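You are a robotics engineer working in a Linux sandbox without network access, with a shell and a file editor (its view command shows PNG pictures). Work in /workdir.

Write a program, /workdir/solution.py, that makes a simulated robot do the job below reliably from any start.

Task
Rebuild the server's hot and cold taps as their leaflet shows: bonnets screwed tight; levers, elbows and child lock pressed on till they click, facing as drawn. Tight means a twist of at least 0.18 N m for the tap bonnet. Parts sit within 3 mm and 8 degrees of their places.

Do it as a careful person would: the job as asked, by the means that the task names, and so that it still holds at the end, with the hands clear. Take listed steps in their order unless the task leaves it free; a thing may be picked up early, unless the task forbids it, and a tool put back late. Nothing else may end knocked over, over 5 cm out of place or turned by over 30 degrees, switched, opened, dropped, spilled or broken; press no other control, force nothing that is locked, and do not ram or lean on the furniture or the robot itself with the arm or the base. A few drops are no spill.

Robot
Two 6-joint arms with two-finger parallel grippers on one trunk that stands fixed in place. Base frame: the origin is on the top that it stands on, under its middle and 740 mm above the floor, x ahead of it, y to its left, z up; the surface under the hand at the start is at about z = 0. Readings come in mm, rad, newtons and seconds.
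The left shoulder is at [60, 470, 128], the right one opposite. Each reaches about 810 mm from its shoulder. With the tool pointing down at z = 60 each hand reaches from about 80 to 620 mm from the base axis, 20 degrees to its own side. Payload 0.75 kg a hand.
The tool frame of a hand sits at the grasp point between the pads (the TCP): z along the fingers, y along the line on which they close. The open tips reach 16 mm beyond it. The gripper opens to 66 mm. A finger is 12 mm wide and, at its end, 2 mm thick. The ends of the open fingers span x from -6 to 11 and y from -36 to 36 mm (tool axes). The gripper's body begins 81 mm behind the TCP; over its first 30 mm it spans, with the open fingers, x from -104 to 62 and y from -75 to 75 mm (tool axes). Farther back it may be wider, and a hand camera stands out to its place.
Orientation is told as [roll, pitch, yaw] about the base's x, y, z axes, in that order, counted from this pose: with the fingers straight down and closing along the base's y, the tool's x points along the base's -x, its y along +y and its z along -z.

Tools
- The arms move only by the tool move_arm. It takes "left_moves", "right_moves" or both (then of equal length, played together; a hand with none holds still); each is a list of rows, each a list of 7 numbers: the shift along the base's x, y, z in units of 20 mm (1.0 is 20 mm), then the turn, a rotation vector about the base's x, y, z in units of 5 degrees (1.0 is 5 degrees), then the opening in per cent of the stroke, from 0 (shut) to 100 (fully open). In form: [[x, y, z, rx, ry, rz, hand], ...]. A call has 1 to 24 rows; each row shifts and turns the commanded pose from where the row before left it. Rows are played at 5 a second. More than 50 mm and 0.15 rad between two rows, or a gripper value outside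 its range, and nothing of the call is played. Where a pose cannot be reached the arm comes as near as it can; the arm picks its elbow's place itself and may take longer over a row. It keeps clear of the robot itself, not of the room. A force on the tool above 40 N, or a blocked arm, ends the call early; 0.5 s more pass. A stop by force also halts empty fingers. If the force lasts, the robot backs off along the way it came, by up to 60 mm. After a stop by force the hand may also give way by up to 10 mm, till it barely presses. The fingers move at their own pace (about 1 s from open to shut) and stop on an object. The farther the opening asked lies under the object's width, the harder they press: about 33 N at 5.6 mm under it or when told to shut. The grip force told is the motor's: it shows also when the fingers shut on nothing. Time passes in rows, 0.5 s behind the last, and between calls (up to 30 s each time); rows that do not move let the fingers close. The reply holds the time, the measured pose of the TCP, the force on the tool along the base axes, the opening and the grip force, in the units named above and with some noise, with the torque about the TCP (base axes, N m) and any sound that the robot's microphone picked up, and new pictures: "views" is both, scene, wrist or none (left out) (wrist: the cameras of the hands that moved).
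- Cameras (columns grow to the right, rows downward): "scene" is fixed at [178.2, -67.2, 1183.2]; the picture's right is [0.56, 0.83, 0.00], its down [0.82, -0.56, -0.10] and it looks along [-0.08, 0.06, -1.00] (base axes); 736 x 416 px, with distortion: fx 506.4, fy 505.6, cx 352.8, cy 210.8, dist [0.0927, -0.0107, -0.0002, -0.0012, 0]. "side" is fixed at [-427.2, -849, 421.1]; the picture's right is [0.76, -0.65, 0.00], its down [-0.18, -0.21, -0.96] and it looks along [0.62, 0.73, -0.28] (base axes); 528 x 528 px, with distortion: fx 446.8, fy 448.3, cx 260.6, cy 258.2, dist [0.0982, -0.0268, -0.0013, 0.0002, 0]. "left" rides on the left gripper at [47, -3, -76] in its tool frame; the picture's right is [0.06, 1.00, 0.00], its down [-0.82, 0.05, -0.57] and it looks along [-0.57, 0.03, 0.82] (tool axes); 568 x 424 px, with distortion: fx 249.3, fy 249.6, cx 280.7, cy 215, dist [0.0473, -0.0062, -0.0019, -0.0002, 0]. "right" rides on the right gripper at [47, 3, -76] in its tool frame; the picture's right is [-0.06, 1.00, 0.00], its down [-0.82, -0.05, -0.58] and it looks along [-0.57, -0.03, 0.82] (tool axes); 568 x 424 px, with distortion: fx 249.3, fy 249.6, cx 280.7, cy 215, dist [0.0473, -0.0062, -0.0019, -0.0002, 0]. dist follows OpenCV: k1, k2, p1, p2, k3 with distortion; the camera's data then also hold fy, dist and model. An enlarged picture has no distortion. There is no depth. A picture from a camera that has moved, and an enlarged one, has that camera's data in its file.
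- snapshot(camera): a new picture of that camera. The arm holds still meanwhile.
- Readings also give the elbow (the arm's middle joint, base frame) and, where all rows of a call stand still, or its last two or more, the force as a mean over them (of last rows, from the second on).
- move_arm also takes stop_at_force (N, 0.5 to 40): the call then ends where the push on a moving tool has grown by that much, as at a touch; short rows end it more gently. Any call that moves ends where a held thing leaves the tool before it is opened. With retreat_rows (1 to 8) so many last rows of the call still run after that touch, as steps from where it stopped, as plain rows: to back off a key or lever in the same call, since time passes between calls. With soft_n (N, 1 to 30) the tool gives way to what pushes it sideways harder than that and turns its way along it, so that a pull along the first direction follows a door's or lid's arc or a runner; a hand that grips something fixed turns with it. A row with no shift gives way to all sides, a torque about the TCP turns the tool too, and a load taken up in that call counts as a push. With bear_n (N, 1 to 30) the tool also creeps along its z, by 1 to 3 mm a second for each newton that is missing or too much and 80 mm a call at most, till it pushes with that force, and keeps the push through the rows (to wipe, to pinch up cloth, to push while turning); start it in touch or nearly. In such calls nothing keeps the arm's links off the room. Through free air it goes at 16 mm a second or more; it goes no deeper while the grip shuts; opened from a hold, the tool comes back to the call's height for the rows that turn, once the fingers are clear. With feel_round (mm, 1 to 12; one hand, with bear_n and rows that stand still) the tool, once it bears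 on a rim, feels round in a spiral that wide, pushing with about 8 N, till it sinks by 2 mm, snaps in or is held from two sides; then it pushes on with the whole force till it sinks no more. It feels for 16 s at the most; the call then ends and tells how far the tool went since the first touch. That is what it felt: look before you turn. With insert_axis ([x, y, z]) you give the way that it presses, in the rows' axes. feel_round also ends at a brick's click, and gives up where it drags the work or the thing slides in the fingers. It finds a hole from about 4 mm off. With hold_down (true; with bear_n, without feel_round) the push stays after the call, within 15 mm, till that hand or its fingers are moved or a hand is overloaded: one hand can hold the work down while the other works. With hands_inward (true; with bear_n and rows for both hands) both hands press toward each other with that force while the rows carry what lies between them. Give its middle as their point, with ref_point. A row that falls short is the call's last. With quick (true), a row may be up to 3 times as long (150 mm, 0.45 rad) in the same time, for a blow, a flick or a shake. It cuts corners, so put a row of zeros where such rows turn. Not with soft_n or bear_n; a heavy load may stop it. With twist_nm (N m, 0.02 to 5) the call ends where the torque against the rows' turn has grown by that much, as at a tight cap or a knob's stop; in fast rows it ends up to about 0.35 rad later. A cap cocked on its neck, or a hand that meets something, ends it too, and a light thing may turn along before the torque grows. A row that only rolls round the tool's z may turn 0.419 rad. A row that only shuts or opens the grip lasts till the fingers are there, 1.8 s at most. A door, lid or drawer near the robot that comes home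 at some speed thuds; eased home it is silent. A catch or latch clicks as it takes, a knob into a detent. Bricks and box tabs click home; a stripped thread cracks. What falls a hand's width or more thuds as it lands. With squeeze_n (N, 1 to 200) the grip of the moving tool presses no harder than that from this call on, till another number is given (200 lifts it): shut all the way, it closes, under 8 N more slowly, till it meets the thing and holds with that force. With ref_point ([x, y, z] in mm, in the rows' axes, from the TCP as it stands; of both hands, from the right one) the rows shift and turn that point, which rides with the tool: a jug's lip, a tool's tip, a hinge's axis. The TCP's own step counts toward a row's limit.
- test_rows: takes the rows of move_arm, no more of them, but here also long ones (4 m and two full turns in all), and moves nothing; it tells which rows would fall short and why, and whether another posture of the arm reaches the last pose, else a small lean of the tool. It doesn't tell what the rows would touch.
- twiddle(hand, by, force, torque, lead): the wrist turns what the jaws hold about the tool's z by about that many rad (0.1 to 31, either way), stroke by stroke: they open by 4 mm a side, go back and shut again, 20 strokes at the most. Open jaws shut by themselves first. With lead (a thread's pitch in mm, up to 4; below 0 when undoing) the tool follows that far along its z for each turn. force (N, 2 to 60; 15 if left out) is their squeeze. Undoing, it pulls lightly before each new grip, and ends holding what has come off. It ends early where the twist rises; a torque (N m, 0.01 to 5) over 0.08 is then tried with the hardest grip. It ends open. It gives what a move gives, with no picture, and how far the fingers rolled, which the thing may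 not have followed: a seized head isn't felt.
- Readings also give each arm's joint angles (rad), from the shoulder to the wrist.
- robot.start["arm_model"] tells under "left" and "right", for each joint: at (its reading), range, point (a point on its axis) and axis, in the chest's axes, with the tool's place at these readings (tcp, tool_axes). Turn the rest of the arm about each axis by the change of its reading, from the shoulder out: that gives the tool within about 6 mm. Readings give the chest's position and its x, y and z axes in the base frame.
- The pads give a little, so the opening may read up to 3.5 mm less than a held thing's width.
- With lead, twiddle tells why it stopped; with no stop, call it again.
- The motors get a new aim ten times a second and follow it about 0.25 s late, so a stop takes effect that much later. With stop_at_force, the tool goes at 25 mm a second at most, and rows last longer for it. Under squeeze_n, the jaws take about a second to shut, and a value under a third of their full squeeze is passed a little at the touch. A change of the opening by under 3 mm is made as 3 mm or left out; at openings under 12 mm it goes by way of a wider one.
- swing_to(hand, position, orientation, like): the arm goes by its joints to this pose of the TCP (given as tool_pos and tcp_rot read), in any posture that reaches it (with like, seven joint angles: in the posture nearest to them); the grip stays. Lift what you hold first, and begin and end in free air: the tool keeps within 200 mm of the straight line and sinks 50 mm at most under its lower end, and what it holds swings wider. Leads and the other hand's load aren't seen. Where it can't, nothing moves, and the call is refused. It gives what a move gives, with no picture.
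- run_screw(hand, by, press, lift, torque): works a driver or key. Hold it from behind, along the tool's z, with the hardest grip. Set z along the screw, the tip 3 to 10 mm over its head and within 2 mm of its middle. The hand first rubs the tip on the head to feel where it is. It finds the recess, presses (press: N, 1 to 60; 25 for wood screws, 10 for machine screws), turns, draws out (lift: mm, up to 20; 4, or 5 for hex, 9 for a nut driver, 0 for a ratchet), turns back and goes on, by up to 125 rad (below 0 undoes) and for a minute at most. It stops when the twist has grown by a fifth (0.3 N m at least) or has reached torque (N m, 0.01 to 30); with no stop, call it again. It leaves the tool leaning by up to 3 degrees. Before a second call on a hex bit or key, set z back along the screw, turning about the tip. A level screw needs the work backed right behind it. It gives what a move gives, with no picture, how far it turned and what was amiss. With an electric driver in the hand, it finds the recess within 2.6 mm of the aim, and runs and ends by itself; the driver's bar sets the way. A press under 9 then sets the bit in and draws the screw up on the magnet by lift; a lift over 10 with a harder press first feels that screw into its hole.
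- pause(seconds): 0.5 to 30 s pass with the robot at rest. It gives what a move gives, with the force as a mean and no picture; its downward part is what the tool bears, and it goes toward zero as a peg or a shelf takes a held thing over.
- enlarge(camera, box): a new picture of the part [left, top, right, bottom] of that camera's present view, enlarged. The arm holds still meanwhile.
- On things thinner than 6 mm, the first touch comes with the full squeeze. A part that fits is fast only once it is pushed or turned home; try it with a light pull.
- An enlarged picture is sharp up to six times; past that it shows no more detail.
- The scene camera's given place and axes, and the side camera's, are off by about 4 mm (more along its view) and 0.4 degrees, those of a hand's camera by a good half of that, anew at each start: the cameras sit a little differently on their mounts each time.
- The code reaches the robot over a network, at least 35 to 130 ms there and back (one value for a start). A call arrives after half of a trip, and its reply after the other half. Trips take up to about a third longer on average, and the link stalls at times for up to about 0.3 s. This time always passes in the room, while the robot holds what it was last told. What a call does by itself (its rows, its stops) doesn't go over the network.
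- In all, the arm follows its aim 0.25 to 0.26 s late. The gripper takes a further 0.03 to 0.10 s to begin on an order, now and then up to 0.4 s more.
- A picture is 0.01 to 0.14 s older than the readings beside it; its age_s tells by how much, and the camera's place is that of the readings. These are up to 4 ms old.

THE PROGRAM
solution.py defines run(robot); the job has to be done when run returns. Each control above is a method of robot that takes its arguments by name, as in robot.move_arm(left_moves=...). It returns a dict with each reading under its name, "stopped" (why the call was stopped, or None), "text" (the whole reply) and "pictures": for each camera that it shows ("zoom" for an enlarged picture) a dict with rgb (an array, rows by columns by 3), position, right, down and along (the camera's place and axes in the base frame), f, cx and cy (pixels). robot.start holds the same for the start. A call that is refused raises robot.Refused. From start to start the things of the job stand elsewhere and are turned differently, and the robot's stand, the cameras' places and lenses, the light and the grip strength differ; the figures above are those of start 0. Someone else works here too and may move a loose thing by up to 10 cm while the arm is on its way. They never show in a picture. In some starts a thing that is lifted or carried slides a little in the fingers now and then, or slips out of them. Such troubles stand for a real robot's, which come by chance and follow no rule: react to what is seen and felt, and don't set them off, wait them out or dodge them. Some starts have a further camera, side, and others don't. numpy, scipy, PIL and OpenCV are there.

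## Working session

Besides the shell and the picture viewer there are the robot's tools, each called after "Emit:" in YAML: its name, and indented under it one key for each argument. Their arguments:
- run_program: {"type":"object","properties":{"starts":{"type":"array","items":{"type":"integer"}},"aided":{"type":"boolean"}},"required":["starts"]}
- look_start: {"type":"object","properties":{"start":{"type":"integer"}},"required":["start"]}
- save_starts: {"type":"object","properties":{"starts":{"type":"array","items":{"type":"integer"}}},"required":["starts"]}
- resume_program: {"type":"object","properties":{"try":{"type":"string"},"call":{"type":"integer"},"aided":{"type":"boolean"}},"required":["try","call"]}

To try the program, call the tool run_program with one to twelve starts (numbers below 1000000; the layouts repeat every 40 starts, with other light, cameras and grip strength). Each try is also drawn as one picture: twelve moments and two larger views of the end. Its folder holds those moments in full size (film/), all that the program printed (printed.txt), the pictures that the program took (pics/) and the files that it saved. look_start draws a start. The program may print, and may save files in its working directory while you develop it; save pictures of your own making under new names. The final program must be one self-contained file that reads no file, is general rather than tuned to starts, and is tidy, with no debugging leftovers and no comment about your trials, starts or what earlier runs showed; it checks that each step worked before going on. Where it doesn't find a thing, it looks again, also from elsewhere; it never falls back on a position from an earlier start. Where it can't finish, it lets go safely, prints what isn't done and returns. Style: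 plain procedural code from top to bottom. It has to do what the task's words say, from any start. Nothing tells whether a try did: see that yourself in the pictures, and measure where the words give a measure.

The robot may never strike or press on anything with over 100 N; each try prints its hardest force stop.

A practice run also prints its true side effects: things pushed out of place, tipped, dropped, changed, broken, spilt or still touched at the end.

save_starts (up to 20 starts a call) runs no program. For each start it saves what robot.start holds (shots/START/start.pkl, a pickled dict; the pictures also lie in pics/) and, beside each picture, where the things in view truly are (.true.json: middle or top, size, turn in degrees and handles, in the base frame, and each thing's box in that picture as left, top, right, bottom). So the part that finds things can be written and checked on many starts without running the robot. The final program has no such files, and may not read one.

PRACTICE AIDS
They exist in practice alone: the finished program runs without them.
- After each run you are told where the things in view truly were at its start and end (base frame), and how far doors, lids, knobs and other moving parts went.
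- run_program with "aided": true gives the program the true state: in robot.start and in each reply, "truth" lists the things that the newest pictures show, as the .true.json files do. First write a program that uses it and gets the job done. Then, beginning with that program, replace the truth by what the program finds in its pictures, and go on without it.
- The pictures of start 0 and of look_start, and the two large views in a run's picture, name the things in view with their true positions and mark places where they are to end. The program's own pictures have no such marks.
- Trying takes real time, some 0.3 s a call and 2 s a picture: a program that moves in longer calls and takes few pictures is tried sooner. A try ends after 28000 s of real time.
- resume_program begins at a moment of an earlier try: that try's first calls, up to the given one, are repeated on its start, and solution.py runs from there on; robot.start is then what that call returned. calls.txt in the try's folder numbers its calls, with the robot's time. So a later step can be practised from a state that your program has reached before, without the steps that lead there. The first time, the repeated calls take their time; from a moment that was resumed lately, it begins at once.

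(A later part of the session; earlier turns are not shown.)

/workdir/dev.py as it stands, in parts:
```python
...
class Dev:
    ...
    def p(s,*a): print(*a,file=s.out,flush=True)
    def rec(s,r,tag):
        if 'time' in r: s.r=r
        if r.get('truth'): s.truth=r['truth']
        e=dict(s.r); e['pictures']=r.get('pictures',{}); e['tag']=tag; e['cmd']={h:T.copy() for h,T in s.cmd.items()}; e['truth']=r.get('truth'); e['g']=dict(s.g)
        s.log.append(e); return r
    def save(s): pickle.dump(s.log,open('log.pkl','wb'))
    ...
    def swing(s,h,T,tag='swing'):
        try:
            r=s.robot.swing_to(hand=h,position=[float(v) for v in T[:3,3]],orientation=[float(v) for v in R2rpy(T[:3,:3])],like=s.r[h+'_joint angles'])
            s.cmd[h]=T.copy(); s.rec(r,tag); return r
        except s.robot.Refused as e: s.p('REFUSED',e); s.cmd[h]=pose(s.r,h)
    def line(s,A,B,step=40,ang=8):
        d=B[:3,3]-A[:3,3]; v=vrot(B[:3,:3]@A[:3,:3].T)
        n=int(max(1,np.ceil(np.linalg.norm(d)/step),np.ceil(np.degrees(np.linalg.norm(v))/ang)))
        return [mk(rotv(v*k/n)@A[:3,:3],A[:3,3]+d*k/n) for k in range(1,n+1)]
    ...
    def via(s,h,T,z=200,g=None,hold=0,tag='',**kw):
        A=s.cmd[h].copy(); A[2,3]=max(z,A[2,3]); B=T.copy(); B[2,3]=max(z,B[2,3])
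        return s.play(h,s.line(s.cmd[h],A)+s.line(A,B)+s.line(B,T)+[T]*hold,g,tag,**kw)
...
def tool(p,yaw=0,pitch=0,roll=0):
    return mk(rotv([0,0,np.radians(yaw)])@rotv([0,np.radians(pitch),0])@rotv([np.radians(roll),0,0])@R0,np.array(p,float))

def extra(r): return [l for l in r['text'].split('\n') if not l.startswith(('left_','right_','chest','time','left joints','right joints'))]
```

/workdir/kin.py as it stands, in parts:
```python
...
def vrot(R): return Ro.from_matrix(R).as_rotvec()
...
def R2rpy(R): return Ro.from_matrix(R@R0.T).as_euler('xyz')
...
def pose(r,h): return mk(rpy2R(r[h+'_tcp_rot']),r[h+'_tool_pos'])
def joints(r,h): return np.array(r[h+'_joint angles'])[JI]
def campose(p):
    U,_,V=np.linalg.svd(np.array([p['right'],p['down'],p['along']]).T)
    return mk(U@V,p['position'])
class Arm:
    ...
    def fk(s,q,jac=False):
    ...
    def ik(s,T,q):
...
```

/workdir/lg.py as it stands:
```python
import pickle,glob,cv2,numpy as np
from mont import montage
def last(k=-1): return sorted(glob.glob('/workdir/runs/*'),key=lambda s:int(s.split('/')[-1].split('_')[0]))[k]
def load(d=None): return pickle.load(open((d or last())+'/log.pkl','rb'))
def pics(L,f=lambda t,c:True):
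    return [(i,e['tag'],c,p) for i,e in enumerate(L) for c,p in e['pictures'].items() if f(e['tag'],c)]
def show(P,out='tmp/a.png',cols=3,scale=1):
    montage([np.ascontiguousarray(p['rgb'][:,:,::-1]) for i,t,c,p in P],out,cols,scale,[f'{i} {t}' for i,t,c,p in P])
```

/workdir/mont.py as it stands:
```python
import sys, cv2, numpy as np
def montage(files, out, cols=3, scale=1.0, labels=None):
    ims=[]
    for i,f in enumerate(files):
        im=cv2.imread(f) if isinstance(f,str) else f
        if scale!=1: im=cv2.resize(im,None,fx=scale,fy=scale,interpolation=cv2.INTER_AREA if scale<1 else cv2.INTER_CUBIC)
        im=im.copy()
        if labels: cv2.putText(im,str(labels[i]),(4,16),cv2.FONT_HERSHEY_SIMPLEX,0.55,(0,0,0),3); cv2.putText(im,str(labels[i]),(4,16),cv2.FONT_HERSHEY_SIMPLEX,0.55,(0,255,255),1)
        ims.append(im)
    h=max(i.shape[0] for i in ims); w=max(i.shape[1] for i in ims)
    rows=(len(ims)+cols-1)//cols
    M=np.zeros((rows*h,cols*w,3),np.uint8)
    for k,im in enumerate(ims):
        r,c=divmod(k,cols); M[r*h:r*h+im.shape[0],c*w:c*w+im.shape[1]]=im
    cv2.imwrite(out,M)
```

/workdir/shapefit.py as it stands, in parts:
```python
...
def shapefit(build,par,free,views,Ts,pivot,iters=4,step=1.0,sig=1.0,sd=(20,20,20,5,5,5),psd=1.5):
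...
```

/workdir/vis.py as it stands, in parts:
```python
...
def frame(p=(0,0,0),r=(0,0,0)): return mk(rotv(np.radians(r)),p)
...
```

View /workdir/tmp/a.png

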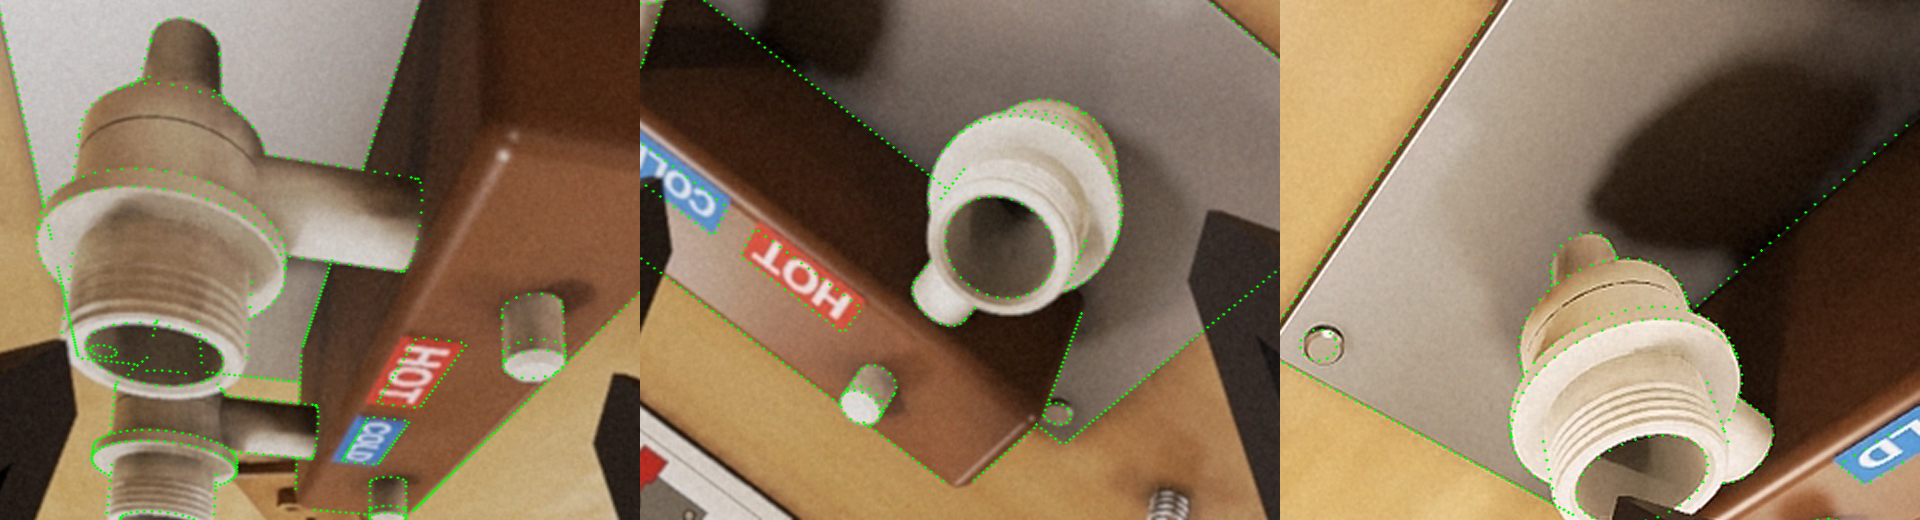

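```bash
cd /workdir; cat > t4.py <<'E'
from fixm import *
from lg import *
from scipy.optimize import least_squares
par,Ts,meta=pickle.load(open('tmp/fix.pkl','rb'))
Ls={r:load('runs/'+r) for r in set(m[0] for m in meta)}
for run,h in [('006_start0','left'),('006_start0','right'),('006_start4','right'),('006_start7','right')]:
    L=Ls[run]; st=pickle.load(open('shots/%s/start.pkl'%run.split('start')[1],'rb'))
    ob=[(L[i],T,F) for (r,i,F),T in zip(meta,Ts) if r==run and (i<80)==(h=='left')]
    arm=Arm(st,h); F=ob[0][2]
    def res(x):
        out=[]
        for e,T,_ in ob:
            q=joints(e,h); P=pose(e,h); C=campose(e['pictures']['zoom']); X=inv(P)@C
            P0,J,A,Pt=arm.fk(q,True)
            Pt=F@frame([x[6],x[7],0],[0,0,x[8]])@inv(T)@inv(X)@inv(frame(x[:3],x[3:6]))
            out.append(np.degrees(arm.ik(Pt@inv(P)@P0,q)-q))
        return np.array(out)
    sd=np.r_[[3]*3,[.3]*3,4,4,.3]
    s=least_squares(lambda x:np.r_[(res(x)-np.median(res(x),0)).ravel()/.1,x/sd],np.zeros(9),loss='soft_l1')
    r=res(s.x); print(run,h,s.x,np.median(r,0))
    for (e,_,_),d in zip(ob,r-np.median(r,0)): print(d,np.degrees(joints(e,h)).round(0))
E
time python3 t4.py
```

```text
006_start0 left [ 1.83 -1.03  1.02  0.1  -0.21 -0.    0.28  2.35 -0.04] [ 1.01  0.06  0.12 -1.9  -0.15  0.57]
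[-0.1  -0.02  0.01  0.09 -0.   -0.16] [74. 10. 92. -1. 78. 75.]
[-0.02  0.03 -0.01 -0.01 -0.04 -0.  ] [72. 11. 91. -0. 78. 32.]
[-0.07 -0.05  0.13  0.07 -0.16 -0.11] [ 70.  11.  92.   0.  78. -10.]
[-0.03 -0.02  0.1   0.01 -0.09 -0.11] [76. 17. 68. -0. 96. 45.]
[-0.02  0.05 -0.06 -0.08  0.07  0.  ] [75. 28. 67. -0. 85. 25.]
[ 0.03  0.02  0.14 -0.32 -0.15  0.31] [ 76.   6. 105.  -9.  46.  21.]
[ 0.02 -0.1   0.19  0.15 -0.38 -0.19] [ 58.  -9. 132.  37.  24. -51.]
[-0.1   0.03 -0.03  0.08  0.11 -0.11] [ 78.  -1. 111.  -9.  52. 112.]
[ 0.32  0.52 -0.74 -0.28  0.84  0.38] [ 64.  -4. 110.   0.  76. -26.]
[ 0.07 -0.81  0.31 -0.16  0.    0.09] [ 36. -16. 106.  15.  91. -84.]
[ 0.1  -0.07 -0.3   0.24  0.63  0.03] [ 94. -28. 123. -12.  75.  52.]
[ 0.24  0.09 -0.96 -0.65  1.12  0.45] [ 46.   7.  95.   1.  79. -94.]
006_start0 right [-0.84  0.3   2.74  0.08 -0.27  0.01  5.87  0.57  0.19] [ 0.87 -0.63  0.37 -0.53 -2.79  3.48]
[-0.16  0.01 -0.04  0.09  0.01 -0.15] [76. 17. 81. -1. 82. 76.]
[-0.    0.02  0.03 -0.   -0.05  0.  ] [74. 18. 80. -1. 82. 34.]
[ 0.02  0.04 -0.03  0.1   0.12  0.01] [72. 18. 82. -0. 81. -8.]
[-0.07 -0.03  0.04  0.   -0.01  0.05] [ 77.  27.  52.  -1. 102.  47.]
[-0.08 -0.03  0.15 -0.02 -0.09 -0.  ] [76. 39. 49. -0. 93. 26.]
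[ 0.11 -0.07  0.05 -0.34  0.08  0.33] [ 78.  13.  95. -10.  49.  23.]
[ 0.17 -0.37  0.44  0.04 -0.28 -0.01] [ 63.  -2. 125.  32.  22. -43.]
[-0.13 -0.01 -0.12 -0.04  0.23 -0.08] [ 79.   7. 101.  -9.  55. 113.]
[ 0.4   0.66 -1.22 -0.21  1.61  0.5 ] [ 67.   3. 102.   1.  77. -23.]
[ 0.   -0.62  1.11  0.19 -0.63 -0.18] [ 42. -11. 101.  15.  89. -78.]
[-0.19  0.17 -0.09  0.08 -0.31 -0.34] [ 94. -20. 117. -12.  73.  52.]
[ 0.99  0.85 -1.36 -1.17  2.11  1.36] [ 50.  12.  87.   1.  81. -90.]
006_start4 right [ 2.53 -1.8   0.    0.02 -0.   -0.01 -2.83  0.46 -0.15] [-0.4  -0.64  0.87  1.41  1.18  1.17]
[-0.29 -1.42  2.25  0.31 -2.05 -0.76] [76. 17. 81. -1. 82. 76.]
[ 0.2  -0.36  0.89 -0.22 -0.99  0.34] [74. 18. 80. -1. 82. 34.]
[ 0.32 -0.08  0.01 -0.47  0.14  0.54] [72. 18. 82.  0. 81. -8.]
[ 0.02  0.27 -0.11  0.02 -0.01  0.02] [ 77.  27.  52.  -1. 102.  47.]
[-0.08  0.17  0.    0.09  0.01 -0.05] [76. 39. 48. -0. 93. 26.]
[ 0.02 -0.01  0.04 -0.08  0.22  0.2 ] [ 78.  14.  95. -10.  50.  23.]
[-0.17  0.08 -0.15 -0.02  0.03 -0.03] [ 62.  -2. 125.  32.  23. -44.]
[-0.18  0.01 -0.    0.18  0.04 -0.19] [ 79.   7. 101.  -9.  55. 113.]
[-1.16 -1.83  2.19  0.91 -1.47 -1.5 ] [ 67.   3. 102.   1.  77. -23.]
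[-0.02 -0.2  -0.03  0.14 -0.01 -0.02] [ 42. -11. 101.  15.  89. -78.]
[ 0.4   0.84 -0.33 -0.34 -0.2   0.8 ] [ 94. -20. 117. -12.  73.  52.]
[ 1.15  0.26 -2.06 -1.95  2.14  0.96] [ 50.  12.  87.   1.  81. -91.]
006_start7 right [  3.62   2.72  -0.12   0.14  -0.01   0.01 -13.36  -1.2   -0.21] [-0.39 -0.5   0.59 -0.04  2.36  0.08]
[ 0.   -0.01 -0.03  0.03  0.08  0.04] [76. 18. 80. -1. 82. 76.]
[-0.04  0.05  0.01  0.02 -0.08 -0.04] [74. 18. 80. -1. 81. 34.]
[ 0.06  0.56 -0.75 -0.09  0.54  0.12] [72. 18. 82.  0. 81. -8.]
[ 0.01 -0.02  0.05 -0.06  0.    0.15] [ 77.  27.  51.  -1. 102.  46.]
[-0.    0.04  0.03 -0.04 -0.    0.1 ] [76. 39. 49. -1. 93. 26.]
[-0.01  0.01  0.    0.12 -0.02 -0.18] [ 78.  13.  96. -10.  49.  23.]
[ 0.02 -0.32 -0.   -0.38  0.46 -0.04] [ 62.  -2. 125.  32.  23. -44.]
[ 0.15  0.02 -0.13 -0.02  0.24  0.17] [ 79.   7. 101.  -9.  55. 113.]
[-1.88 -2.49  5.06  2.   -5.82 -2.8 ] [ 67.   3. 102.   1.  77. -23.]
[ 0.28  0.21 -0.03 -0.11 -0.05  0.21] [ 41. -11. 101.  15.  89. -78.]
[-0.65 -0.14 -0.21  0.34  0.   -1.2 ] [ 95. -20. 117. -13.  73.  52.]
[-0.21 -0.09  0.26  0.15 -0.11 -0.15] [ 50.  13.  87.   1.  81. -91.]
real	0m14.289s
user	0m14.293s
sys	0m0.175s
```

```bash
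cd /workdir; cat > t5.py <<'E'
from kin import *
from lg import *
rows=[]
for run in ['006_start0','006_start4','006_start7']:
    L=load('runs/'+run); st=pickle.load(open('shots/%s/start.pkl'%run.split('start')[1],'rb'))
    for h in ('left','right'):
        arm=Arm(st,h); prev=None; pc=None; R=[]
        for i,e in enumerate(L[:160]):
            if e['pictures'] or (i<80)!=(h=='left'): continue
            q=joints(e,h); qc=arm.ik(e['cmd'][h],q); qm=arm.ik(pose(e,h),q)
            if prev is not None and e['tag']=='rand': R.append(np.r_[qc-pc,qm-prev,qc-qm]*1000)
            prev=qm; pc=qc
        R=np.array(R); rows.append(R)
        if run=='006_start0' and h=='left':
            for r in R: print(' | '.join('%6.1f %6.1f %5.1f'%(r[j],r[6+j],r[12+j]) for j in range(6)))
        print(run,h,' | '.join('%5.1f(%.1f) %5.1f(%.1f)'%(R[R[:,6+j]>2,12+j].mean(),R[R[:,6+j]>2,12+j].std(),R[R[:,6+j]<-2,12+j].mean(),R[R[:,6+j]<-2,12+j].std()) for j in range(6)))
E
python3 t5.py
```

```text
 -25.5  -20.1  -1.1 |   74.7   40.4  -4.9 |  -70.2  -53.9 -12.1 |    0.3    1.0  -0.4 |   -7.5   -0.2  -6.3 |  -27.4  -29.0   2.5
  -4.6   -2.7  -3.0 |   -3.9    1.4 -10.2 |   11.5   -0.8   0.2 |   -0.3    0.1  -0.8 |  -16.9  -19.0  -4.2 |   -2.5    2.4  -2.4
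  16.2    9.3   4.0 | -115.3  -91.8 -33.7 |  118.2  120.8  -2.3 |  -30.8  -27.9  -3.7 |  -84.9  -84.7  -4.4 |   16.0    7.5   6.1
  -6.9    1.1  -4.0 |  124.7   96.2  -5.2 | -136.5 -125.6 -13.2 |   24.1   17.8   2.6 |  112.9  107.8   0.7 |   -7.6   -1.1  -0.4
 -14.1  -16.2  -1.9 |  -14.5    1.6 -21.2 |   12.9    1.3  -1.7 |  -14.5   -8.7  -3.2 |  -20.1  -15.7  -3.7 |   -8.3   -7.8  -0.8
  29.3   23.9   3.4 |   57.3   40.4  -4.4 |  -47.1  -32.9 -16.0 |   -5.5   -6.0  -2.7 |   -5.3   -8.9  -0.0 |   24.7   19.9   3.9
 -20.6  -14.5  -2.7 |  -43.7  -12.5 -35.6 |   38.1   23.6  -1.5 |   29.5   23.7   3.1 |   19.2   14.6   4.6 |  -20.0  -17.9   1.8
  15.7    7.7   5.3 |   -9.1   -8.3 -36.3 |   18.3   18.0  -1.3 |  -21.9  -14.8  -4.0 |   -4.4   -0.6   0.8 |   30.7   28.4   4.1
  -6.8    0.4  -1.9 |   60.4   28.7  -4.6 |  -82.7  -67.2 -16.8 |   26.5   18.4   4.1 |   18.2   12.7   6.3 |  -53.0  -46.5  -2.4
  -6.3   -3.6  -4.6 |  -54.2  -19.8 -39.0 |   68.4   51.4   0.1 |   -4.7   -2.1   1.6 |  -16.5  -10.3   0.2 |   17.0    8.3   6.2
 -13.7  -13.0  -5.3 |  -19.5  -17.3 -41.2 |   30.5   24.7   5.9 |   12.0   10.3   3.3 |  -20.8  -14.7  -6.0 |   -4.9    2.7  -1.4
  -2.6   -4.4  -3.5 |   48.2   14.8  -7.7 |  -14.0   -1.8  -6.3 |  -26.5  -24.6   1.4 |  -33.4  -30.9  -8.5 |   20.7   19.4  -0.1
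  15.2    7.5   4.3 |  -19.4   -0.6 -26.6 |  -27.5  -23.7 -10.0 |   13.4   11.8   2.9 |   58.3   47.5   2.3 |  -12.7   -8.8  -4.0
  -1.1    0.9   2.3 |   -6.0   -0.2 -32.5 |   -1.5   -5.0  -6.5 |   -1.9    0.5   0.6 |   17.0   20.0  -0.7 |    0.2   -5.4   1.7
  -2.1   -0.8   1.0 |  -33.6  -27.9 -38.2 |  145.8  134.4   4.9 |    2.6    2.7   0.6 | -129.4 -125.3  -4.8 |  -44.0  -43.0   0.6
   1.6    0.9   1.8 |   33.1   -0.8  -4.2 | -141.7 -119.7 -17.1 |    0.4   -0.2   1.2 |  112.5  102.8   4.9 |   49.5   49.3   0.9
   5.0    0.7   6.1 |   30.2   32.5  -6.5 |  -20.6  -25.6 -12.0 |  -12.4   -8.0  -3.2 |   14.6   16.7   2.8 |   -8.8  -10.6   2.7
  -5.7    0.4  -0.1 |  -25.7   -0.1 -32.1 |  -17.2  -15.5 -13.7 |    9.7    1.2   5.4 |   19.5   20.2   2.1 |  -17.9  -15.9   0.7
   5.5    1.5   3.9 |   -0.5   -0.8 -31.8 |   32.7   21.4  -2.5 |   -7.8    0.7  -3.1 |  -29.4  -28.2   0.9 |   17.9   11.6   6.9
 -23.0  -12.6  -6.5 |  -45.0  -36.6 -40.1 |   80.1   75.7   1.9 |   22.3   11.3   7.9 |  -53.9  -53.2   0.3 |  -28.8  -16.1  -5.8
  30.7   21.5   2.8 |   37.6    1.1  -3.6 |  -88.5  -70.8 -15.8 |   -3.0    2.5   2.4 |   56.6   50.4   6.5 |   39.2   30.7   2.7
  -6.9    0.3  -4.4 |    0.7    3.0  -6.0 |   23.6    6.1   1.7 |  -15.9  -16.4   2.9 |  -16.4   -6.6  -3.3 |   -4.3    0.1  -1.8
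 -12.9  -16.1  -1.2 |   11.0   11.0  -6.0 |  -18.4   -6.1 -10.5 |   -4.1    0.4  -1.6 |   14.0    9.9   0.9 |  -11.6  -15.3   2.0
   6.6   -0.0   5.5 |    2.4    2.1  -5.7 |   42.8   27.0   5.3 |  -16.6  -10.3  -7.9 |  -32.5  -26.7  -4.9 |  -18.9  -20.4   3.5
006_start0 left   3.9(0.8)  -3.3(1.8) |  -5.7(1.0) -37.7(2.5) |   1.2(3.1) -13.1(3.1) |   3.4(2.0)  -2.1(3.2) |   3.0(2.3)  -3.2(2.8) |   2.7(3.1)   0.2(2.8)
006_start0 right   1.8(1.7)  -2.5(1.3) |  -5.8(2.3) -44.1(1.5) |   2.1(3.3) -18.2(6.4) |   3.2(2.2)  -0.5(1.9) |   5.8(3.8)  -4.1(2.7) |   1.1(3.7)  -4.5(3.0)
006_start4 left   2.2(1.5)  -1.8(1.8) |  -1.0(3.3) -40.6(2.7) |  -1.0(5.5) -16.0(4.7) |   1.2(2.1)  -4.3(1.9) |   4.1(3.4)  -2.4(4.4) |   4.4(2.8)  -2.0(4.1)
006_start4 right   2.2(1.8)  -1.9(1.5) |  -4.1(2.0) -37.6(16.7) |   2.8(4.3) -14.8(4.1) |   2.1(2.6)  -1.8(2.1) |   4.3(4.6)  -5.2(4.0) |   2.6(2.7)  -3.0(2.3)
006_start7 left   2.2(2.8)  -3.5(2.3) |  -2.5(2.6) -37.3(2.7) |  -2.0(4.0) -11.8(4.3) |   1.7(2.5)  -0.6(1.9) |   3.4(3.4)  -4.0(5.5) |   2.3(3.7)  -3.3(3.1)
006_start7 right   4.4(2.4)  -2.3(1.6) |  -3.2(2.4) -41.9(2.4) |  -0.5(6.1) -16.9(6.2) |   2.8(2.4)  -1.8(2.0) |   7.4(3.6)  -4.1(5.9) |   4.4(3.6)  -1.3(4.4)
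```

```bash
cd /workdir
cat > solution.py <<'E'
import sys; sys.path.insert(0,'/workdir')
from dev import *
def run(robot):
    D=Dev(robot); rng=np.random.default_rng(int(abs(robot.start['left_tool_pos'][1])))
    H=('left','right')
    def both(paths,tag):
        n=max(len(p) for p in paths.values())
        paths={h:p+[p[-1]]*(n-len(p)) for h,p in paths.items()}
        r=robot.move_arm(**{h+'_moves':D.rows(h,paths[h]) for h in H})
        for h in H: D.cmd[h]=paths[h][-1]
        D.rec(r,tag)
        if r['stopped'] or 'out of reach' in r['text']:
            D.p(r['stopped'],extra(r))
            for h in H: D.swing(h,pose(D.r,h))
    try:
        D.via('left',tool([300,400,200]),220); D.via('right',tool([300,-400,200]),220)
        for (x,y,z,yaw,pi) in [(300,400,110,0,0),(250,330,110,-30,0),(200,200,140,-60,0),(210,130,150,-20,0),(330,200,150,-90,0),(480,380,130,0,0),(590,440,130,0,0),(440,470,130,0,-30),(250,150,170,-60,-35),(90,230,110,-80,0)]:
            T={h:tool([x,s*y,z],s*yaw,pi) for h,s in zip(H,(1,-1))}
            both({h:D.line(D.cmd[h],T[h]) for h in H},'far')
            q={h:D.arm[h].ik(T[h],joints(D.r,h)) for h in H}
            for rep in range(2):
                sg={h:rng.choice([-1,1],6) for h in H}
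                for d in (1,-1):
                    for k,amp in enumerate([np.array([14,45,30,14,16,14]),3,3,1.5]):
                        n=2 if k==0 else 1
                        P={}
                        for h in H:
                            dq=d*sg[h]*amp/1000; P[h]=[D.arm[h].fk(q[h]+dq*(i+1)/n) for i in range(n)]; q[h]=q[h]+dq
                        both(P,'s%d'%k)
    finally: D.save()
E
```

```text
(no output)
```

Emit:
run_program:
  starts: [0,4]

```text
start 0: the program ran to its end; ended at 166 s after 172 calls; force stops 0; side effects: none; picture: runs/007_start0/film.png
truly, at the start (base frame, mm): valve cup middle [96.0, 118.0, 10.0], turned -171.0 degrees; valve stem middle [361.0, 198.0, 26.0], turned 149.0 degrees; valve spring middle [339.0, 261.0, 8.0], turned 134.0 degrees; sealing ring middle [232.0, 350.0, 21.0], turned -78.0 degrees; valve cup middle [100.0, -5.0, 10.0], turned 144.0 degrees; valve stem middle [191.0, -127.0, 26.0], turned -122.0 degrees; valve spring middle [279.0, 195.0, 8.0], turned -139.0 degrees; sealing ring middle [286.0, -285.0, 21.0], turned -69.0 degrees; tap bonnet middle [28.0, 94.0, 12.0], turned 93.0 degrees; red tap lever middle [6.0, -300.0, 13.0], turned -27.0 degrees; inlet elbow middle [350.0, 362.0, 8.0], turned -113.0 degrees; tap bonnet middle [121.0, -113.0, 12.0], turned -75.0 degrees; blue tap lever middle [45.0, 306.0, 10.0], turned -4.0 degrees; inlet elbow middle [22.0, -90.0, 8.0], turned 131.0 degrees; child lock button middle [121.0, 62.0, 7.0], turned 55.0 degrees; tap parts block middle [242.0, 303.0, 10.0], turned -78.0 degrees
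truly, at the end (base frame, mm): valve cup middle [96.0, 118.0, 10.0], turned -171.0 degrees; valve stem middle [361.0, 198.0, 26.0], turned 149.0 degrees; valve spring middle [339.0, 261.0, 8.0], turned 134.0 degrees; sealing ring middle [232.0, 350.0, 21.0], turned -78.0 degrees; valve cup middle [100.0, -5.0, 10.0], turned 144.0 degrees; valve stem middle [191.0, -127.0, 26.0], turned -122.0 degrees; valve spring middle [279.0, 195.0, 8.0], turned -139.0 degrees; sealing ring middle [286.0, -285.0, 21.0], turned -69.0 degrees; tap bonnet middle [28.0, 94.0, 12.0], turned 93.0 degrees; red tap lever middle [6.0, -300.0, 13.0], turned -27.0 degrees; inlet elbow middle [350.0, 362.0, 8.0], turned -113.0 degrees; tap bonnet middle [121.0, -113.0, 12.0], turned -75.0 degrees; blue tap lever middle [45.0, 306.0, 10.0], turned -4.0 degrees; inlet elbow middle [22.0, -90.0, 8.0], turned 131.0 degrees; child lock button middle [121.0, 62.0, 7.0], turned 55.0 degrees; tap parts block middle [242.0, 303.0, 10.0], turned -78.0 degrees

start 4: the program ran to its end; ended at 161 s after 172 calls; force stops 0; side effects: none; picture: runs/007_start4/film.png
truly, at the start (base frame, mm): valve cup middle [261.0, 472.0, 10.0], turned 94.0 degrees; valve stem middle [305.0, -2.0, 30.0], turned 51.0 degrees; valve spring middle [388.0, 302.0, 8.0], turned 78.0 degrees; sealing ring middle [317.0, 389.0, 21.0], turned -84.0 degrees; valve cup middle [381.0, 97.0, 10.0], turned -81.0 degrees; valve stem middle [196.0, -155.0, 26.0], turned 70.0 degrees; valve spring middle [132.0, 126.0, 8.0], turned 4.0 degrees; sealing ring middle [267.0, -215.0, 21.0], turned -115.0 degrees; tap bonnet middle [115.0, 198.0, 12.0], turned 4.0 degrees; red tap lever middle [184.0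, -54.0, 13.0], turned 78.0 degrees; inlet elbow middle [89.0, 94.0, 8.0], turned 177.0 degrees; tap bonnet middle [137.0, -288.0, 12.0], turned -3.0 degrees; blue tap lever middle [375.0, 155.0, 10.0], turned 84.0 degrees; inlet elbow middle [60.0, -156.0, 8.0], turned 38.0 degrees; child lock button middle [102.0, -82.0, 7.0], turned 135.0 degrees; tap parts block middle [322.0, 341.0, 10.0], turned -84.0 degrees
truly, at the end (base frame, mm): valve cup middle [261.0, 472.0, 10.0], turned 94.0 degrees; valve stem middle [305.0, -2.0, 30.0], turned 51.0 degrees; valve spring middle [388.0, 302.0, 8.0], turned 78.0 degrees; sealing ring middle [317.0, 389.0, 21.0], turned -84.0 degrees; valve cup middle [381.0, 97.0, 10.0], turned -81.0 degrees; valve stem middle [196.0, -155.0, 26.0], turned 70.0 degrees; valve spring middle [132.0, 126.0, 8.0], turned 4.0 degrees; sealing ring middle [267.0, -215.0, 21.0], turned -115.0 degrees; tap bonnet middle [115.0, 198.0, 12.0], turned 4.0 degrees; red tap lever middle [184.0, -54.0, 13.0], turned 78.0 degrees; inlet elbow middle [89.0, 94.0, 8.0], turned 177.0 degrees; tap bonnet middle [137.0, -288.0, 12.0], turned -3.0 degrees; blue tap lever middle [375.0, 155.0, 10.0], turned 84.0 degrees; inlet elbow middle [60.0, -156.0, 8.0], turned 38.0 degrees; child lock button middle [102.0, -82.0, 7.0], turned 135.0 degrees; tap parts block middle [287.0, -172.0, 10.0], turned -115.0 degrees
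```

```bash
cd /workdir; cat runs/007*/out.txt | cut -c1-200; cat > t6.py <<'E'
from kin import *
from lg import *
def grav(arm,q):
    T,J,A,P=arm.fk(q,True)
    cs=[(P[1]+P[2])/2,(P[2]+P[4])/2,(P[4]+T[:3,3])/2]; ms=[0.8,0.7,0.9]; first=[2,4,6]
    return np.array([sum(m*np.cross(c-P[j],[0,0,-9.81e-3])@A[j] for m,c,f in zip(ms,cs,first) if j<f) for j in range(6)])
for run in ['007_start0','007_start4']:
    L=load('runs/'+run); st=pickle.load(open('shots/%s/start.pkl'%run.split('start')[1],'rb'))
    for h in ('left','right'):
        arm=Arm(st,h); prev=None; pc=None; R=[]
        for i,e in enumerate(L):
            q=joints(e,h); qc=arm.ik(e['cmd'][h],q); qm=(arm.ik(pose(e,h),q)+q)/2
            if e['tag'][:1]=='s' and len(e['tag'])==2: R.append(np.r_[(qc-pc)*1000,(qm-prev)*1000,(qc-qm)*1000,grav(arm,q),int(e['tag'][1])])
            prev=qm; pc=qc
        R=np.array(R)
        if run=='007_start0' and h=='left':
            for r in R[32:48]: print(' | '.join('%5.1f %5.1f %5.1f'%(r[j],r[6+j],r[12+j]) for j in range(6)),r[19:23])
        print(run,h)
        for j in range(6):
            out=''
            for sg in (1,-1):
                m=(R[:,j]*sg>0)
                X=np.c_[np.ones(m.sum()),R[m,18+j]*(j in (1,2,4)),R[m,24]==0]; c=np.linalg.lstsq(X,R[m,12+j],rcond=None)[0]
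                out+=' %s sd %.1f'%(c,(R[m,12+j]-X@c).std())
            m=R[:,24]>0
            print('  J',j,out,'small-step err sd %.2f'%(R[m,6+j]-R[m,j]).std(),'tau',R[:,18+j].min().round(1),R[:,18+j].max().round(1))
E
python3 t6.py
```

```text
-14.0  -1.6  -1.4 |  45.0  43.7   9.4 | -30.0 -32.1 -14.3 | -14.0 -12.0  -5.7 |  16.0  20.2   6.3 |  14.0   8.7   5.8 [ 4.04  3.45  0.01 -0.03]
 -3.0  -3.4  -1.0 |   3.0   2.6   9.8 |  -3.0  -2.0 -15.3 |  -3.0  -1.4  -7.2 |   3.0   5.0   4.4 |   3.0   0.8   7.9 [ 4.04  3.44  0.01 -0.03]
 -3.0  -4.4   0.4 |   3.0   4.2   8.6 |  -3.0  -3.5 -14.8 |  -3.0  -2.4  -7.8 |   3.0   2.9   4.5 |   3.0   1.5   9.5 [ 4.07  3.44  0.01 -0.03]
 -1.5   0.4  -1.5 |   1.5   0.4   9.6 |  -1.5  -1.6 -14.7 |  -1.5  -5.0  -4.3 |   1.5   0.9   5.1 |   1.5   7.1   3.8 [ 4.07  3.44  0.01 -0.03]
 14.0   7.7   4.8 | -45.0 -19.0 -16.3 |  30.0  14.3   1.0 |  14.0   9.7  -0.0 | -16.0  -8.1  -2.8 | -14.0 -10.7   0.5 [ 3.97  3.46  0.   -0.02]
  3.0   5.7   2.1 |  -3.0  -1.9 -17.4 |   3.0   1.3   2.7 |   3.0   2.0   1.0 |  -3.0  -2.4  -3.4 |  -3.0  -0.1  -2.4 [ 3.96  3.46  0.   -0.02]
  3.0   6.9  -1.7 |  -3.0  -3.8 -16.6 |   3.0   4.3   1.4 |   3.0   0.9   3.1 |  -3.0  -4.0  -2.3 |  -3.0  -0.4  -5.0 [ 3.95  3.46  0.   -0.02]
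  1.5   1.5  -1.7 |  -1.5   0.1 -18.2 |   1.5   0.5   2.4 |   1.5  -0.0   4.6 |  -1.5  -1.2  -2.7 |  -1.5   0.5  -7.0 [ 3.95  3.46  0.   -0.02]
-14.0 -14.5  -1.2 | -45.0 -45.9 -17.3 | -30.0 -11.9 -15.7 | -14.0  -5.4  -4.0 | -16.0 -16.1  -2.5 | -14.0 -21.5   0.5 [3.8  3.59 0.01 0.05]
 -3.0  -6.8   2.6 |  -3.0  -1.6 -18.7 |  -3.0  -9.1  -9.5 |  -3.0   1.2  -8.2 |  -3.0  -0.8  -4.7 |  -3.0  -9.0   6.5 [3.81 3.61 0.01 0.06]
 -3.0  -0.1  -0.4 |  -3.0  -3.1 -18.6 |  -3.0  -1.2 -11.3 |  -3.0  -5.1  -6.0 |  -3.0  -4.1  -3.6 |  -3.0  -0.2   3.7 [3.8  3.62 0.01 0.07]
 -1.5  -1.0  -0.9 |  -1.5  -0.4 -19.6 |  -1.5  -0.1 -12.7 |  -1.5  -2.1  -5.5 |  -1.5  -3.4  -1.7 |  -1.5  -1.1   3.3 [3.81 3.62 0.01 0.07]
 14.0  10.1   3.0 |  45.0  19.1   6.3 |  30.0  16.0   1.3 |  14.0   8.7  -0.2 |  16.0   7.9   6.5 |  14.0  16.2   1.1 [3.85 3.55 0.   0.03]
  3.0   3.4   2.5 |   3.0   1.0   8.3 |   3.0   8.2  -4.0 |   3.0   2.7   0.0 |   3.0   0.7   8.7 |   3.0   2.4   1.7 [3.83 3.53 0.   0.02]
  3.0   2.2   3.3 |   3.0   1.0  10.3 |   3.0   0.4  -1.4 |   3.0   2.1   0.9 |   3.0   6.5   5.2 |   3.0   2.5   2.2 [3.83 3.52 0.   0.02]
  1.5   3.1   1.7 |   1.5   1.5  10.3 |   1.5   0.5  -0.4 |   1.5   1.1   1.3 |   1.5   1.5   5.3 |   1.5   2.8   1.0 [3.84 3.52 0.   0.01]
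007_start0 left
  J 0  [3.46 0.   1.44] sd 3.7 [-0.92  0.   -0.84] sd 3.0 small-step err sd 2.10 tau 0.0 0.0
  J 1  [15.41 -1.16  1.39] sd 3.5 [ 0.11 -4.2  -0.54] sd 3.3 small-step err sd 2.09 tau 2.5 8.4
  J 2  [ 34.88 -11.31   1.22] sd 6.7 [-1.11 -4.57 -1.97] sd 6.2 small-step err sd 2.44 tau 3.1 4.1
  J 3  [-1.68  0.   -0.65] sd 5.4 [-5.81  0.   -0.84] sd 6.3 small-step err sd 3.73 tau -0.0 0.0
  J 4  [ 7.   -2.32  0.37] sd 5.6 [ 0.6  -0.1  -0.73] sd 5.8 small-step err sd 2.63 tau -0.1 0.6
  J 5  [4.17 0.   0.32] sd 5.8 [0.44 0.   0.09] sd 8.0 small-step err sd 4.66 tau -0.0 0.0
007_start0 right
  J 0  [3.24 0.   0.72] sd 4.4 [-1.54  0.   -0.39] sd 4.0 small-step err sd 2.22 tau 0.0 0.0
  J 1  [27.97 -2.43 -0.1 ] sd 3.9 [ 7.19 -5.2  -1.02] sd 3.9 small-step err sd 1.91 tau 2.5 8.2
  J 2  [ 47.42 -13.42   2.25] sd 5.9 [ 7.45 -6.36 -2.15] sd 4.4 small-step err sd 2.46 tau 3.3 4.1
  J 3  [ 2.93  0.   -0.03] sd 7.5 [-2.57  0.   -0.68] sd 7.0 small-step err sd 3.37 tau -0.0 0.0
  J 4  [4.53 6.3  0.07] sd 5.2 [-1.72  7.58 -0.64] sd 7.0 small-step err sd 2.48 tau -0.0 0.5
  J 5  [4.01 0.   0.86] sd 6.5 [-1.87  0.   -0.69] sd 6.8 small-step err sd 3.54 tau -0.0 0.0
007_start4 left
  J 0  [ 4.05  0.   -0.3 ] sd 4.2 [-0.4   0.   -0.31] sd 3.6 small-step err sd 2.02 tau 0.0 0.0
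  J 1  [17.85 -0.86  1.86] sd 3.4 [-2.25 -3.89 -1.08] sd 3.4 small-step err sd 2.14 tau 2.5 8.3
  J 2  [ 52.82 -17.68   0.55] sd 8.9 [11.47 -9.39 -1.18] sd 5.4 small-step err sd 2.06 tau 3.2 4.1
  J 3  [-5.62  0.    0.94] sd 6.0 [-10.27   0.     0.43] sd 5.0 small-step err sd 3.00 tau -0.0 0.0
  J 4  [6.83 0.45 1.72] sd 5.7 [ 3.23 -0.23 -0.82] sd 7.6 small-step err sd 3.02 tau -0.1 0.6
  J 5  [ 8.32  0.   -0.91] sd 6.0 [ 3.45  0.   -0.63] sd 7.4 small-step err sd 3.90 tau -0.0 0.0
007_start4 right
  J 0  [1.96 0.   0.39] sd 4.0 [-2.3   0.   -0.99] sd 3.9 small-step err sd 2.39 tau 0.0 0.0
  J 1  [24.22 -2.06  1.33] sd 4.2 [ 2.64 -4.89  0.38] sd 3.3 small-step err sd 2.13 tau 2.5 8.3
  J 2  [22.08 -6.27  0.94] sd 7.3 [15.71 -8.14 -2.84] sd 4.7 small-step err sd 2.58 tau 3.2 4.1
  J 3  [2.92 0.   0.47] sd 6.6 [-2.07  0.    0.2 ] sd 7.4 small-step err sd 3.71 tau -0.0 0.0
  J 4  [3.77 3.41 1.23] sd 4.9 [-1.89  3.12 -0.02] sd 6.8 small-step err sd 2.80 tau -0.1 0.5
  J 5  [2.11 0.   0.91] sd 6.2 [-2.02  0.   -1.61] sd 6.6 small-step err sd 4.17 tau -0.0 0.0
```

```bash
cd /workdir; cat > t7.py <<'E'
from kin import *
from lg import *
for run,h in [('007_start0','left'),('007_start4','left'),('007_start4','right')]:
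    L=load('runs/'+run); st=pickle.load(open('shots/%s/start.pkl'%run.split('start')[1],'rb'))
    arm=Arm(st,h); R=[]
    for i,e in enumerate(L):
        q=joints(e,h); qc=arm.ik(e['cmd'][h],q); P=pose(e,h); C=e['cmd'][h]
        if e['tag'][:1]=='s' and len(e['tag'])==2: R.append(np.r_[(qc-q)*1000,C[:3,3]-P[:3,3],1000*vrot(C[:3,:3]@P[:3,:3].T),e[h+'_ft_force']])
    R=np.array(R).reshape(-1,16,15); print(run,h)
    for r in R: print(r.mean(0)[:6].round(1),r.mean(0)[6:12].round(1),r.mean(0)[12:].round(1),r.std(0)[:6].round(1))
E
python3 t7.py
```

```text
007_start0 left
[-2.   3.  -9.4 -0.2  1.1 -1.9] [ 2.9 -0.3  1.7 -1.2 -5.   0. ] [ 0.1  0.  -0.6] [ 3.4 13.2  9.2  3.1  4.3  5.3]
[-0.7  1.8 -8.9 -2.7  2.6  0.4] [ 2.1 -0.8  2.  -0.4 -4.6 -0.6] [ 0.4 -0.3 -0.8] [ 3.3 12.2  6.8  3.1  4.5  4.9]
[ 0.5 -4.5 -6.5 -2.4  1.6  2.3] [ 0.9 -1.2  3.3 -7.5 -6.6  0.4] [ 0.5 -0.6 -0.6] [ 2.2 13.6  7.4  4.   4.5  4.3]
[-2.6 -9.7 -6.2  5.1  2.1 -5.9] [  0.3  -0.8   5.6 -15.1  -1.1  -1.8] [ 0.  -0.1 -0.9] [ 3.1 16.5  6.5  2.3  2.8  3.8]
[  5.2  -9.9  -6.2 -10.6  -3.1   4.9] [  1.4  -1.1   5.4  -5.4 -20.3  -1.8] [ 0.7 -0.7 -0.6] [ 3.5 14.7  6.6  2.   4.1  5.7]
[  2.   -9.2 -15.1  -1.4   8.8   0.3] [  2.2  -1.2   8.2  -1.9 -15.8  -2.6] [ 0.4 -0.2 -0.7] [ 3.2 18.5  9.3  2.6  4.4  5. ]
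[  3.1 -10.3 -27.9  -2.8  16.4   2.1] [  2.6  -1.4  13.6   1.7 -21.5  -1.1] [ 2.  -0.  -0.6] [ 3.9 20.3  5.6  2.7  3.   3.8]
[  4.   -6.5 -10.2  -9.4   5.6   9.2] [  2.3  -0.5   5.6   3.7 -11.   -0.4] [ 0.6 -0.3 -1. ] [ 2.8 13.2  5.9  4.8  4.3  5.3]
[  5.    0.3 -14.2 -12.3   2.9  12.4] [ 1.2 -2.7  5.4 -7.3 -9.2  1.6] [ 0.3 -0.6 -0.5] [ 4.2 13.   6.1  6.8  3.9  8.5]
[-1.3  3.  -9.6 -3.1 -0.4 -0.3] [ 1.2 -2.8  2.1 -6.9 -3.6  0.1] [-0.  -0.6 -1. ] [ 2.4 11.8  6.4  2.5  4.5  2.5]
007_start4 left
[  5.3   3.2 -10.7  -5.1   1.4   5.8] [ 3.  -1.3  2.2  2.8 -7.2 -1.8] [ 1.1 -0.4 -0.8] [ 3.2 12.7  7.9  3.6  5.2  2.8]
[  3.8   3.2 -11.2  -7.4   0.5   5. ] [ 2.7 -1.6  2.4  0.8 -9.8 -1.4] [ 0.5 -0.3 -0.8] [ 3.7 15.8  7.1  2.6  3.4  4.6]
[  0.7  -0.7 -12.8  -7.1   2.1   2.6] [  2.3  -2.3   3.9  -6.9 -10.8   0. ] [ 0.4 -0.8 -0.8] [ 3.1 16.9  7.6  3.8  4.2  2.3]
[ -3.9  -4.2 -16.    2.4   6.9  -4.1] [  1.9  -2.2   6.2 -13.   -3.    0.1] [ 0.5 -1.2 -0.6] [ 3.7 18.   6.1  4.2  3.4  4.4]
[  3.  -11.3  -9.7 -11.   -2.9   7.2] [  2.7  -1.4   7.   -9.  -24.1   1.2] [ 0.4 -0.7 -0.8] [ 3.5 19.4  8.4  3.8  3.7  4.8]
[  3.6  -6.6 -21.1  -5.5  12.3   5.4] [  2.8  -1.1   9.2   1.7 -16.1   0.9] [ 1.2 -0.4 -0.7] [ 2.  20.8  5.8  4.8  2.1  5. ]
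[  2.9  -8.6 -34.6  -7.3  18.7   4.1] [  3.   -0.5  14.9   6.2 -24.6   0.9] [ 0.7  0.  -1.2] [ 3.3 22.4  5.   1.9  3.   4.1]
[  5.8  -0.9 -17.4 -16.6   5.1  18.9] [  4.   -0.5   6.1   5.5 -12.5   3. ] [ 1.  -0.2 -0.6] [ 3.  16.   7.1  3.1  3.8  4.2]
[ -1.9  -3.1 -14.7 -11.9   5.1   9.7] [  3.   -1.4   6.7  -8.5 -11.2   5.9] [ 0.4 -0.9 -0.9] [ 2.3 14.2  8.   5.8  3.6  6.3]
[ -3.5   3.3 -11.4  -8.5   1.5   0.6] [ 2.6 -2.8  2.5 -5.8 -8.6  0.6] [-0.1 -0.9 -1. ] [ 2.3 15.8  8.4  3.5  3.4  3.6]
007_start4 right
[-4.5  5.8 -3.8  6.7 -2.7 -6.2] [ 1.5  0.6 -0.4  6.1  1.3 -0.4] [ 0.9  0.2 -1. ] [ 3.  15.9  7.8  3.6  4.3  3. ]
[ 0.7  8.3 -4.9  1.4 -2.8  0.2] [ 1.1  1.4 -0.6  0.7  1.4 -0.2] [ 0.5  0.6 -0.9] [ 4.6 15.9  7.   2.6  3.5  4. ]
[ 1.4  1.8 -5.5  0.2  0.2  2.4] [ 0.1  1.4  1.2  2.9 -1.1 -0.8] [ 0.5  0.9 -0.7] [ 2.5 16.2  8.6  3.6  3.3  2.8]
[-5.8 -7.2 -1.9 13.6 -3.5 -9. ] [-0.   1.   3.1 16.9  7.2 -0.7] [ 0.5  0.4 -1.1] [ 2.6 18.   8.8  3.   4.2  4.1]
[  6.   -7.8  -2.9 -10.6  -1.8   7.1] [  0.5   0.8   3.9   1.1 -16.7   2.3] [ 0.3  0.4 -1.2] [ 3.  18.9  6.7  3.   5.9  2.6]
[ -1.2  -7.9 -10.7   2.6   7.6  -2.2] [ 1.4  0.1  6.3  4.7 -9.7  0.5] [ 0.8  0.  -0.7] [ 3.  20.6  9.2  2.7  3.   4.6]
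[ -0.6 -11.7 -19.4   0.6  12.5   0.3] [  1.3  -0.   12.1   1.5 -18.5  -0.7] [-0.7 -0.1 -1.3] [ 2.  22.7  8.5  2.8  5.6  4.2]
[-1.1 -2.2 -8.8 -1.5  2.9  0.5] [ 2.1 -0.5  3.7 -1.1 -8.2 -0.4] [ 0.7  0.1 -1. ] [ 2.8 16.9  9.1  4.3  4.2  5.6]
[ 2.4 -3.8 -6.2 -6.9  3.1  8.8] [ 0.3  0.6  3.4  4.6 -5.1 -1.8] [ 0.4  0.8 -0.9] [ 2.3 14.8  7.7  6.5  3.9  7.1]
[ 0.4  6.9 -5.2 -1.2 -2.1 -1. ] [ 0.4  1.7 -0.3  0.3 -0.7  1.6] [ 0.1  0.4 -1.1] [ 5.2 13.6  6.7  5.3  4.6  6.1]
```

```bash
cd /workdir; cat > t8.py <<'E'
from kin import *
from lg import *
data=[]
for run in ['007_start0','007_start4']:
  for h in ('left','right'):
    L=load('runs/'+run); st=pickle.load(open('shots/%s/start.pkl'%run.split('start')[1],'rb'))
    arm=Arm(st,h)
    for a,b in zip(L,L[1:]):
        if b['tag'] in('s1','s2','s3'): data.append((arm,a['cmd'][h],b['cmd'][h],joints(a,h),joints(b,h),pose(a,h),pose(b,h)))
E=np.array([np.r_[(Pb-Pa-(Cb-Ca))[:3,3],1000*(R2rpy(Pb[:3,:3])-R2rpy(Pa[:3,:3])-R2rpy(Cb[:3,:3])+R2rpy(Ca[:3,:3]))] for arm,Ca,Cb,qa,qb,Pa,Pb in data])
print(E.std(0)); print(np.corrcoef(E.T))
X=np.array([[np.r_[C[:3,3],R2rpy(C[:3,:3])*1000] for C in d[1:3]] for d in data])
for g in (0.5,1,2,5,8.7266,10,17.453):
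    r=np.round(X/g)*g-X; r=r[:,1]-r[:,0]; d=X[:,1]-X[:,0]; r2=np.round(d/g)*g-d
    print(g,np.array([np.corrcoef(r[:,i],E[:,i])[0,1] for i in range(6)]),np.array([np.corrcoef(r2[:,i],E[:,i])[0,1] for i in range(6)]))
D=X[:,1]-X[:,0]
for i in range(6): print(i,np.linalg.lstsq(D,E[:,i],rcond=None)[0])
E
python3 t8.py
```

```text
[0.5  0.47 0.65 2.66 2.94 2.69]
[[ 1.    0.08  0.28  0.07 -0.33 -0.12]
 [ 0.08  1.   -0.03  0.02  0.09  0.19]
 [ 0.28 -0.03  1.   -0.01 -0.53 -0.07]
 [ 0.07  0.02 -0.01  1.    0.05 -0.27]
 [-0.33  0.09 -0.53  0.05  1.    0.02]
 [-0.12  0.19 -0.07 -0.27  0.02  1.  ]]
0.5 [-0.    0.06  0.08  0.01  0.01  0.08] [-0.05  0.09  0.08 -0.   -0.04  0.02]
1 [-0.02 -0.02 -0.08  0.01 -0.05  0.01] [ 0.   -0.05 -0.07  0.   -0.04 -0.02]
2 [ 0.04  0.09 -0.01 -0.08 -0.1  -0.01] [ 0.06  0.02 -0.05 -0.02 -0.02  0.03]
5 [ 0.09  0.04 -0.07  0.05 -0.03  0.06] [-0.25 -0.25 -0.3   0.01  0.09  0.03]
8.7266 [ 0.    0.02  0.04 -0.05  0.06  0.06] [-0.25 -0.25 -0.35 -0.01 -0.07  0.04]
10 [-0.07 -0.03  0.02 -0.09  0.07 -0.07] [-0.25 -0.25 -0.35 -0.03 -0.07 -0.08]
17.453 [-0.01 -0.06  0.    0.02 -0.01  0.02] [-0.25 -0.25 -0.35 -0.1   0.04 -0.06]
0 [ 0.1   0.04  0.03 -0.   -0.01 -0.01]
1 [ 0.02  0.13  0.03  0.    0.01 -0.  ]
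2 [ 0.01 -0.01  0.15 -0.02 -0.01 -0.01]
3 [ 0.13  0.06 -0.14  0.07 -0.01 -0.02]
4 [ 0.05  0.16 -0.05  0.06  0.16  0.03]
5 [ 0.02 -0.17  0.    0.01  0.01  0.1 ]
```

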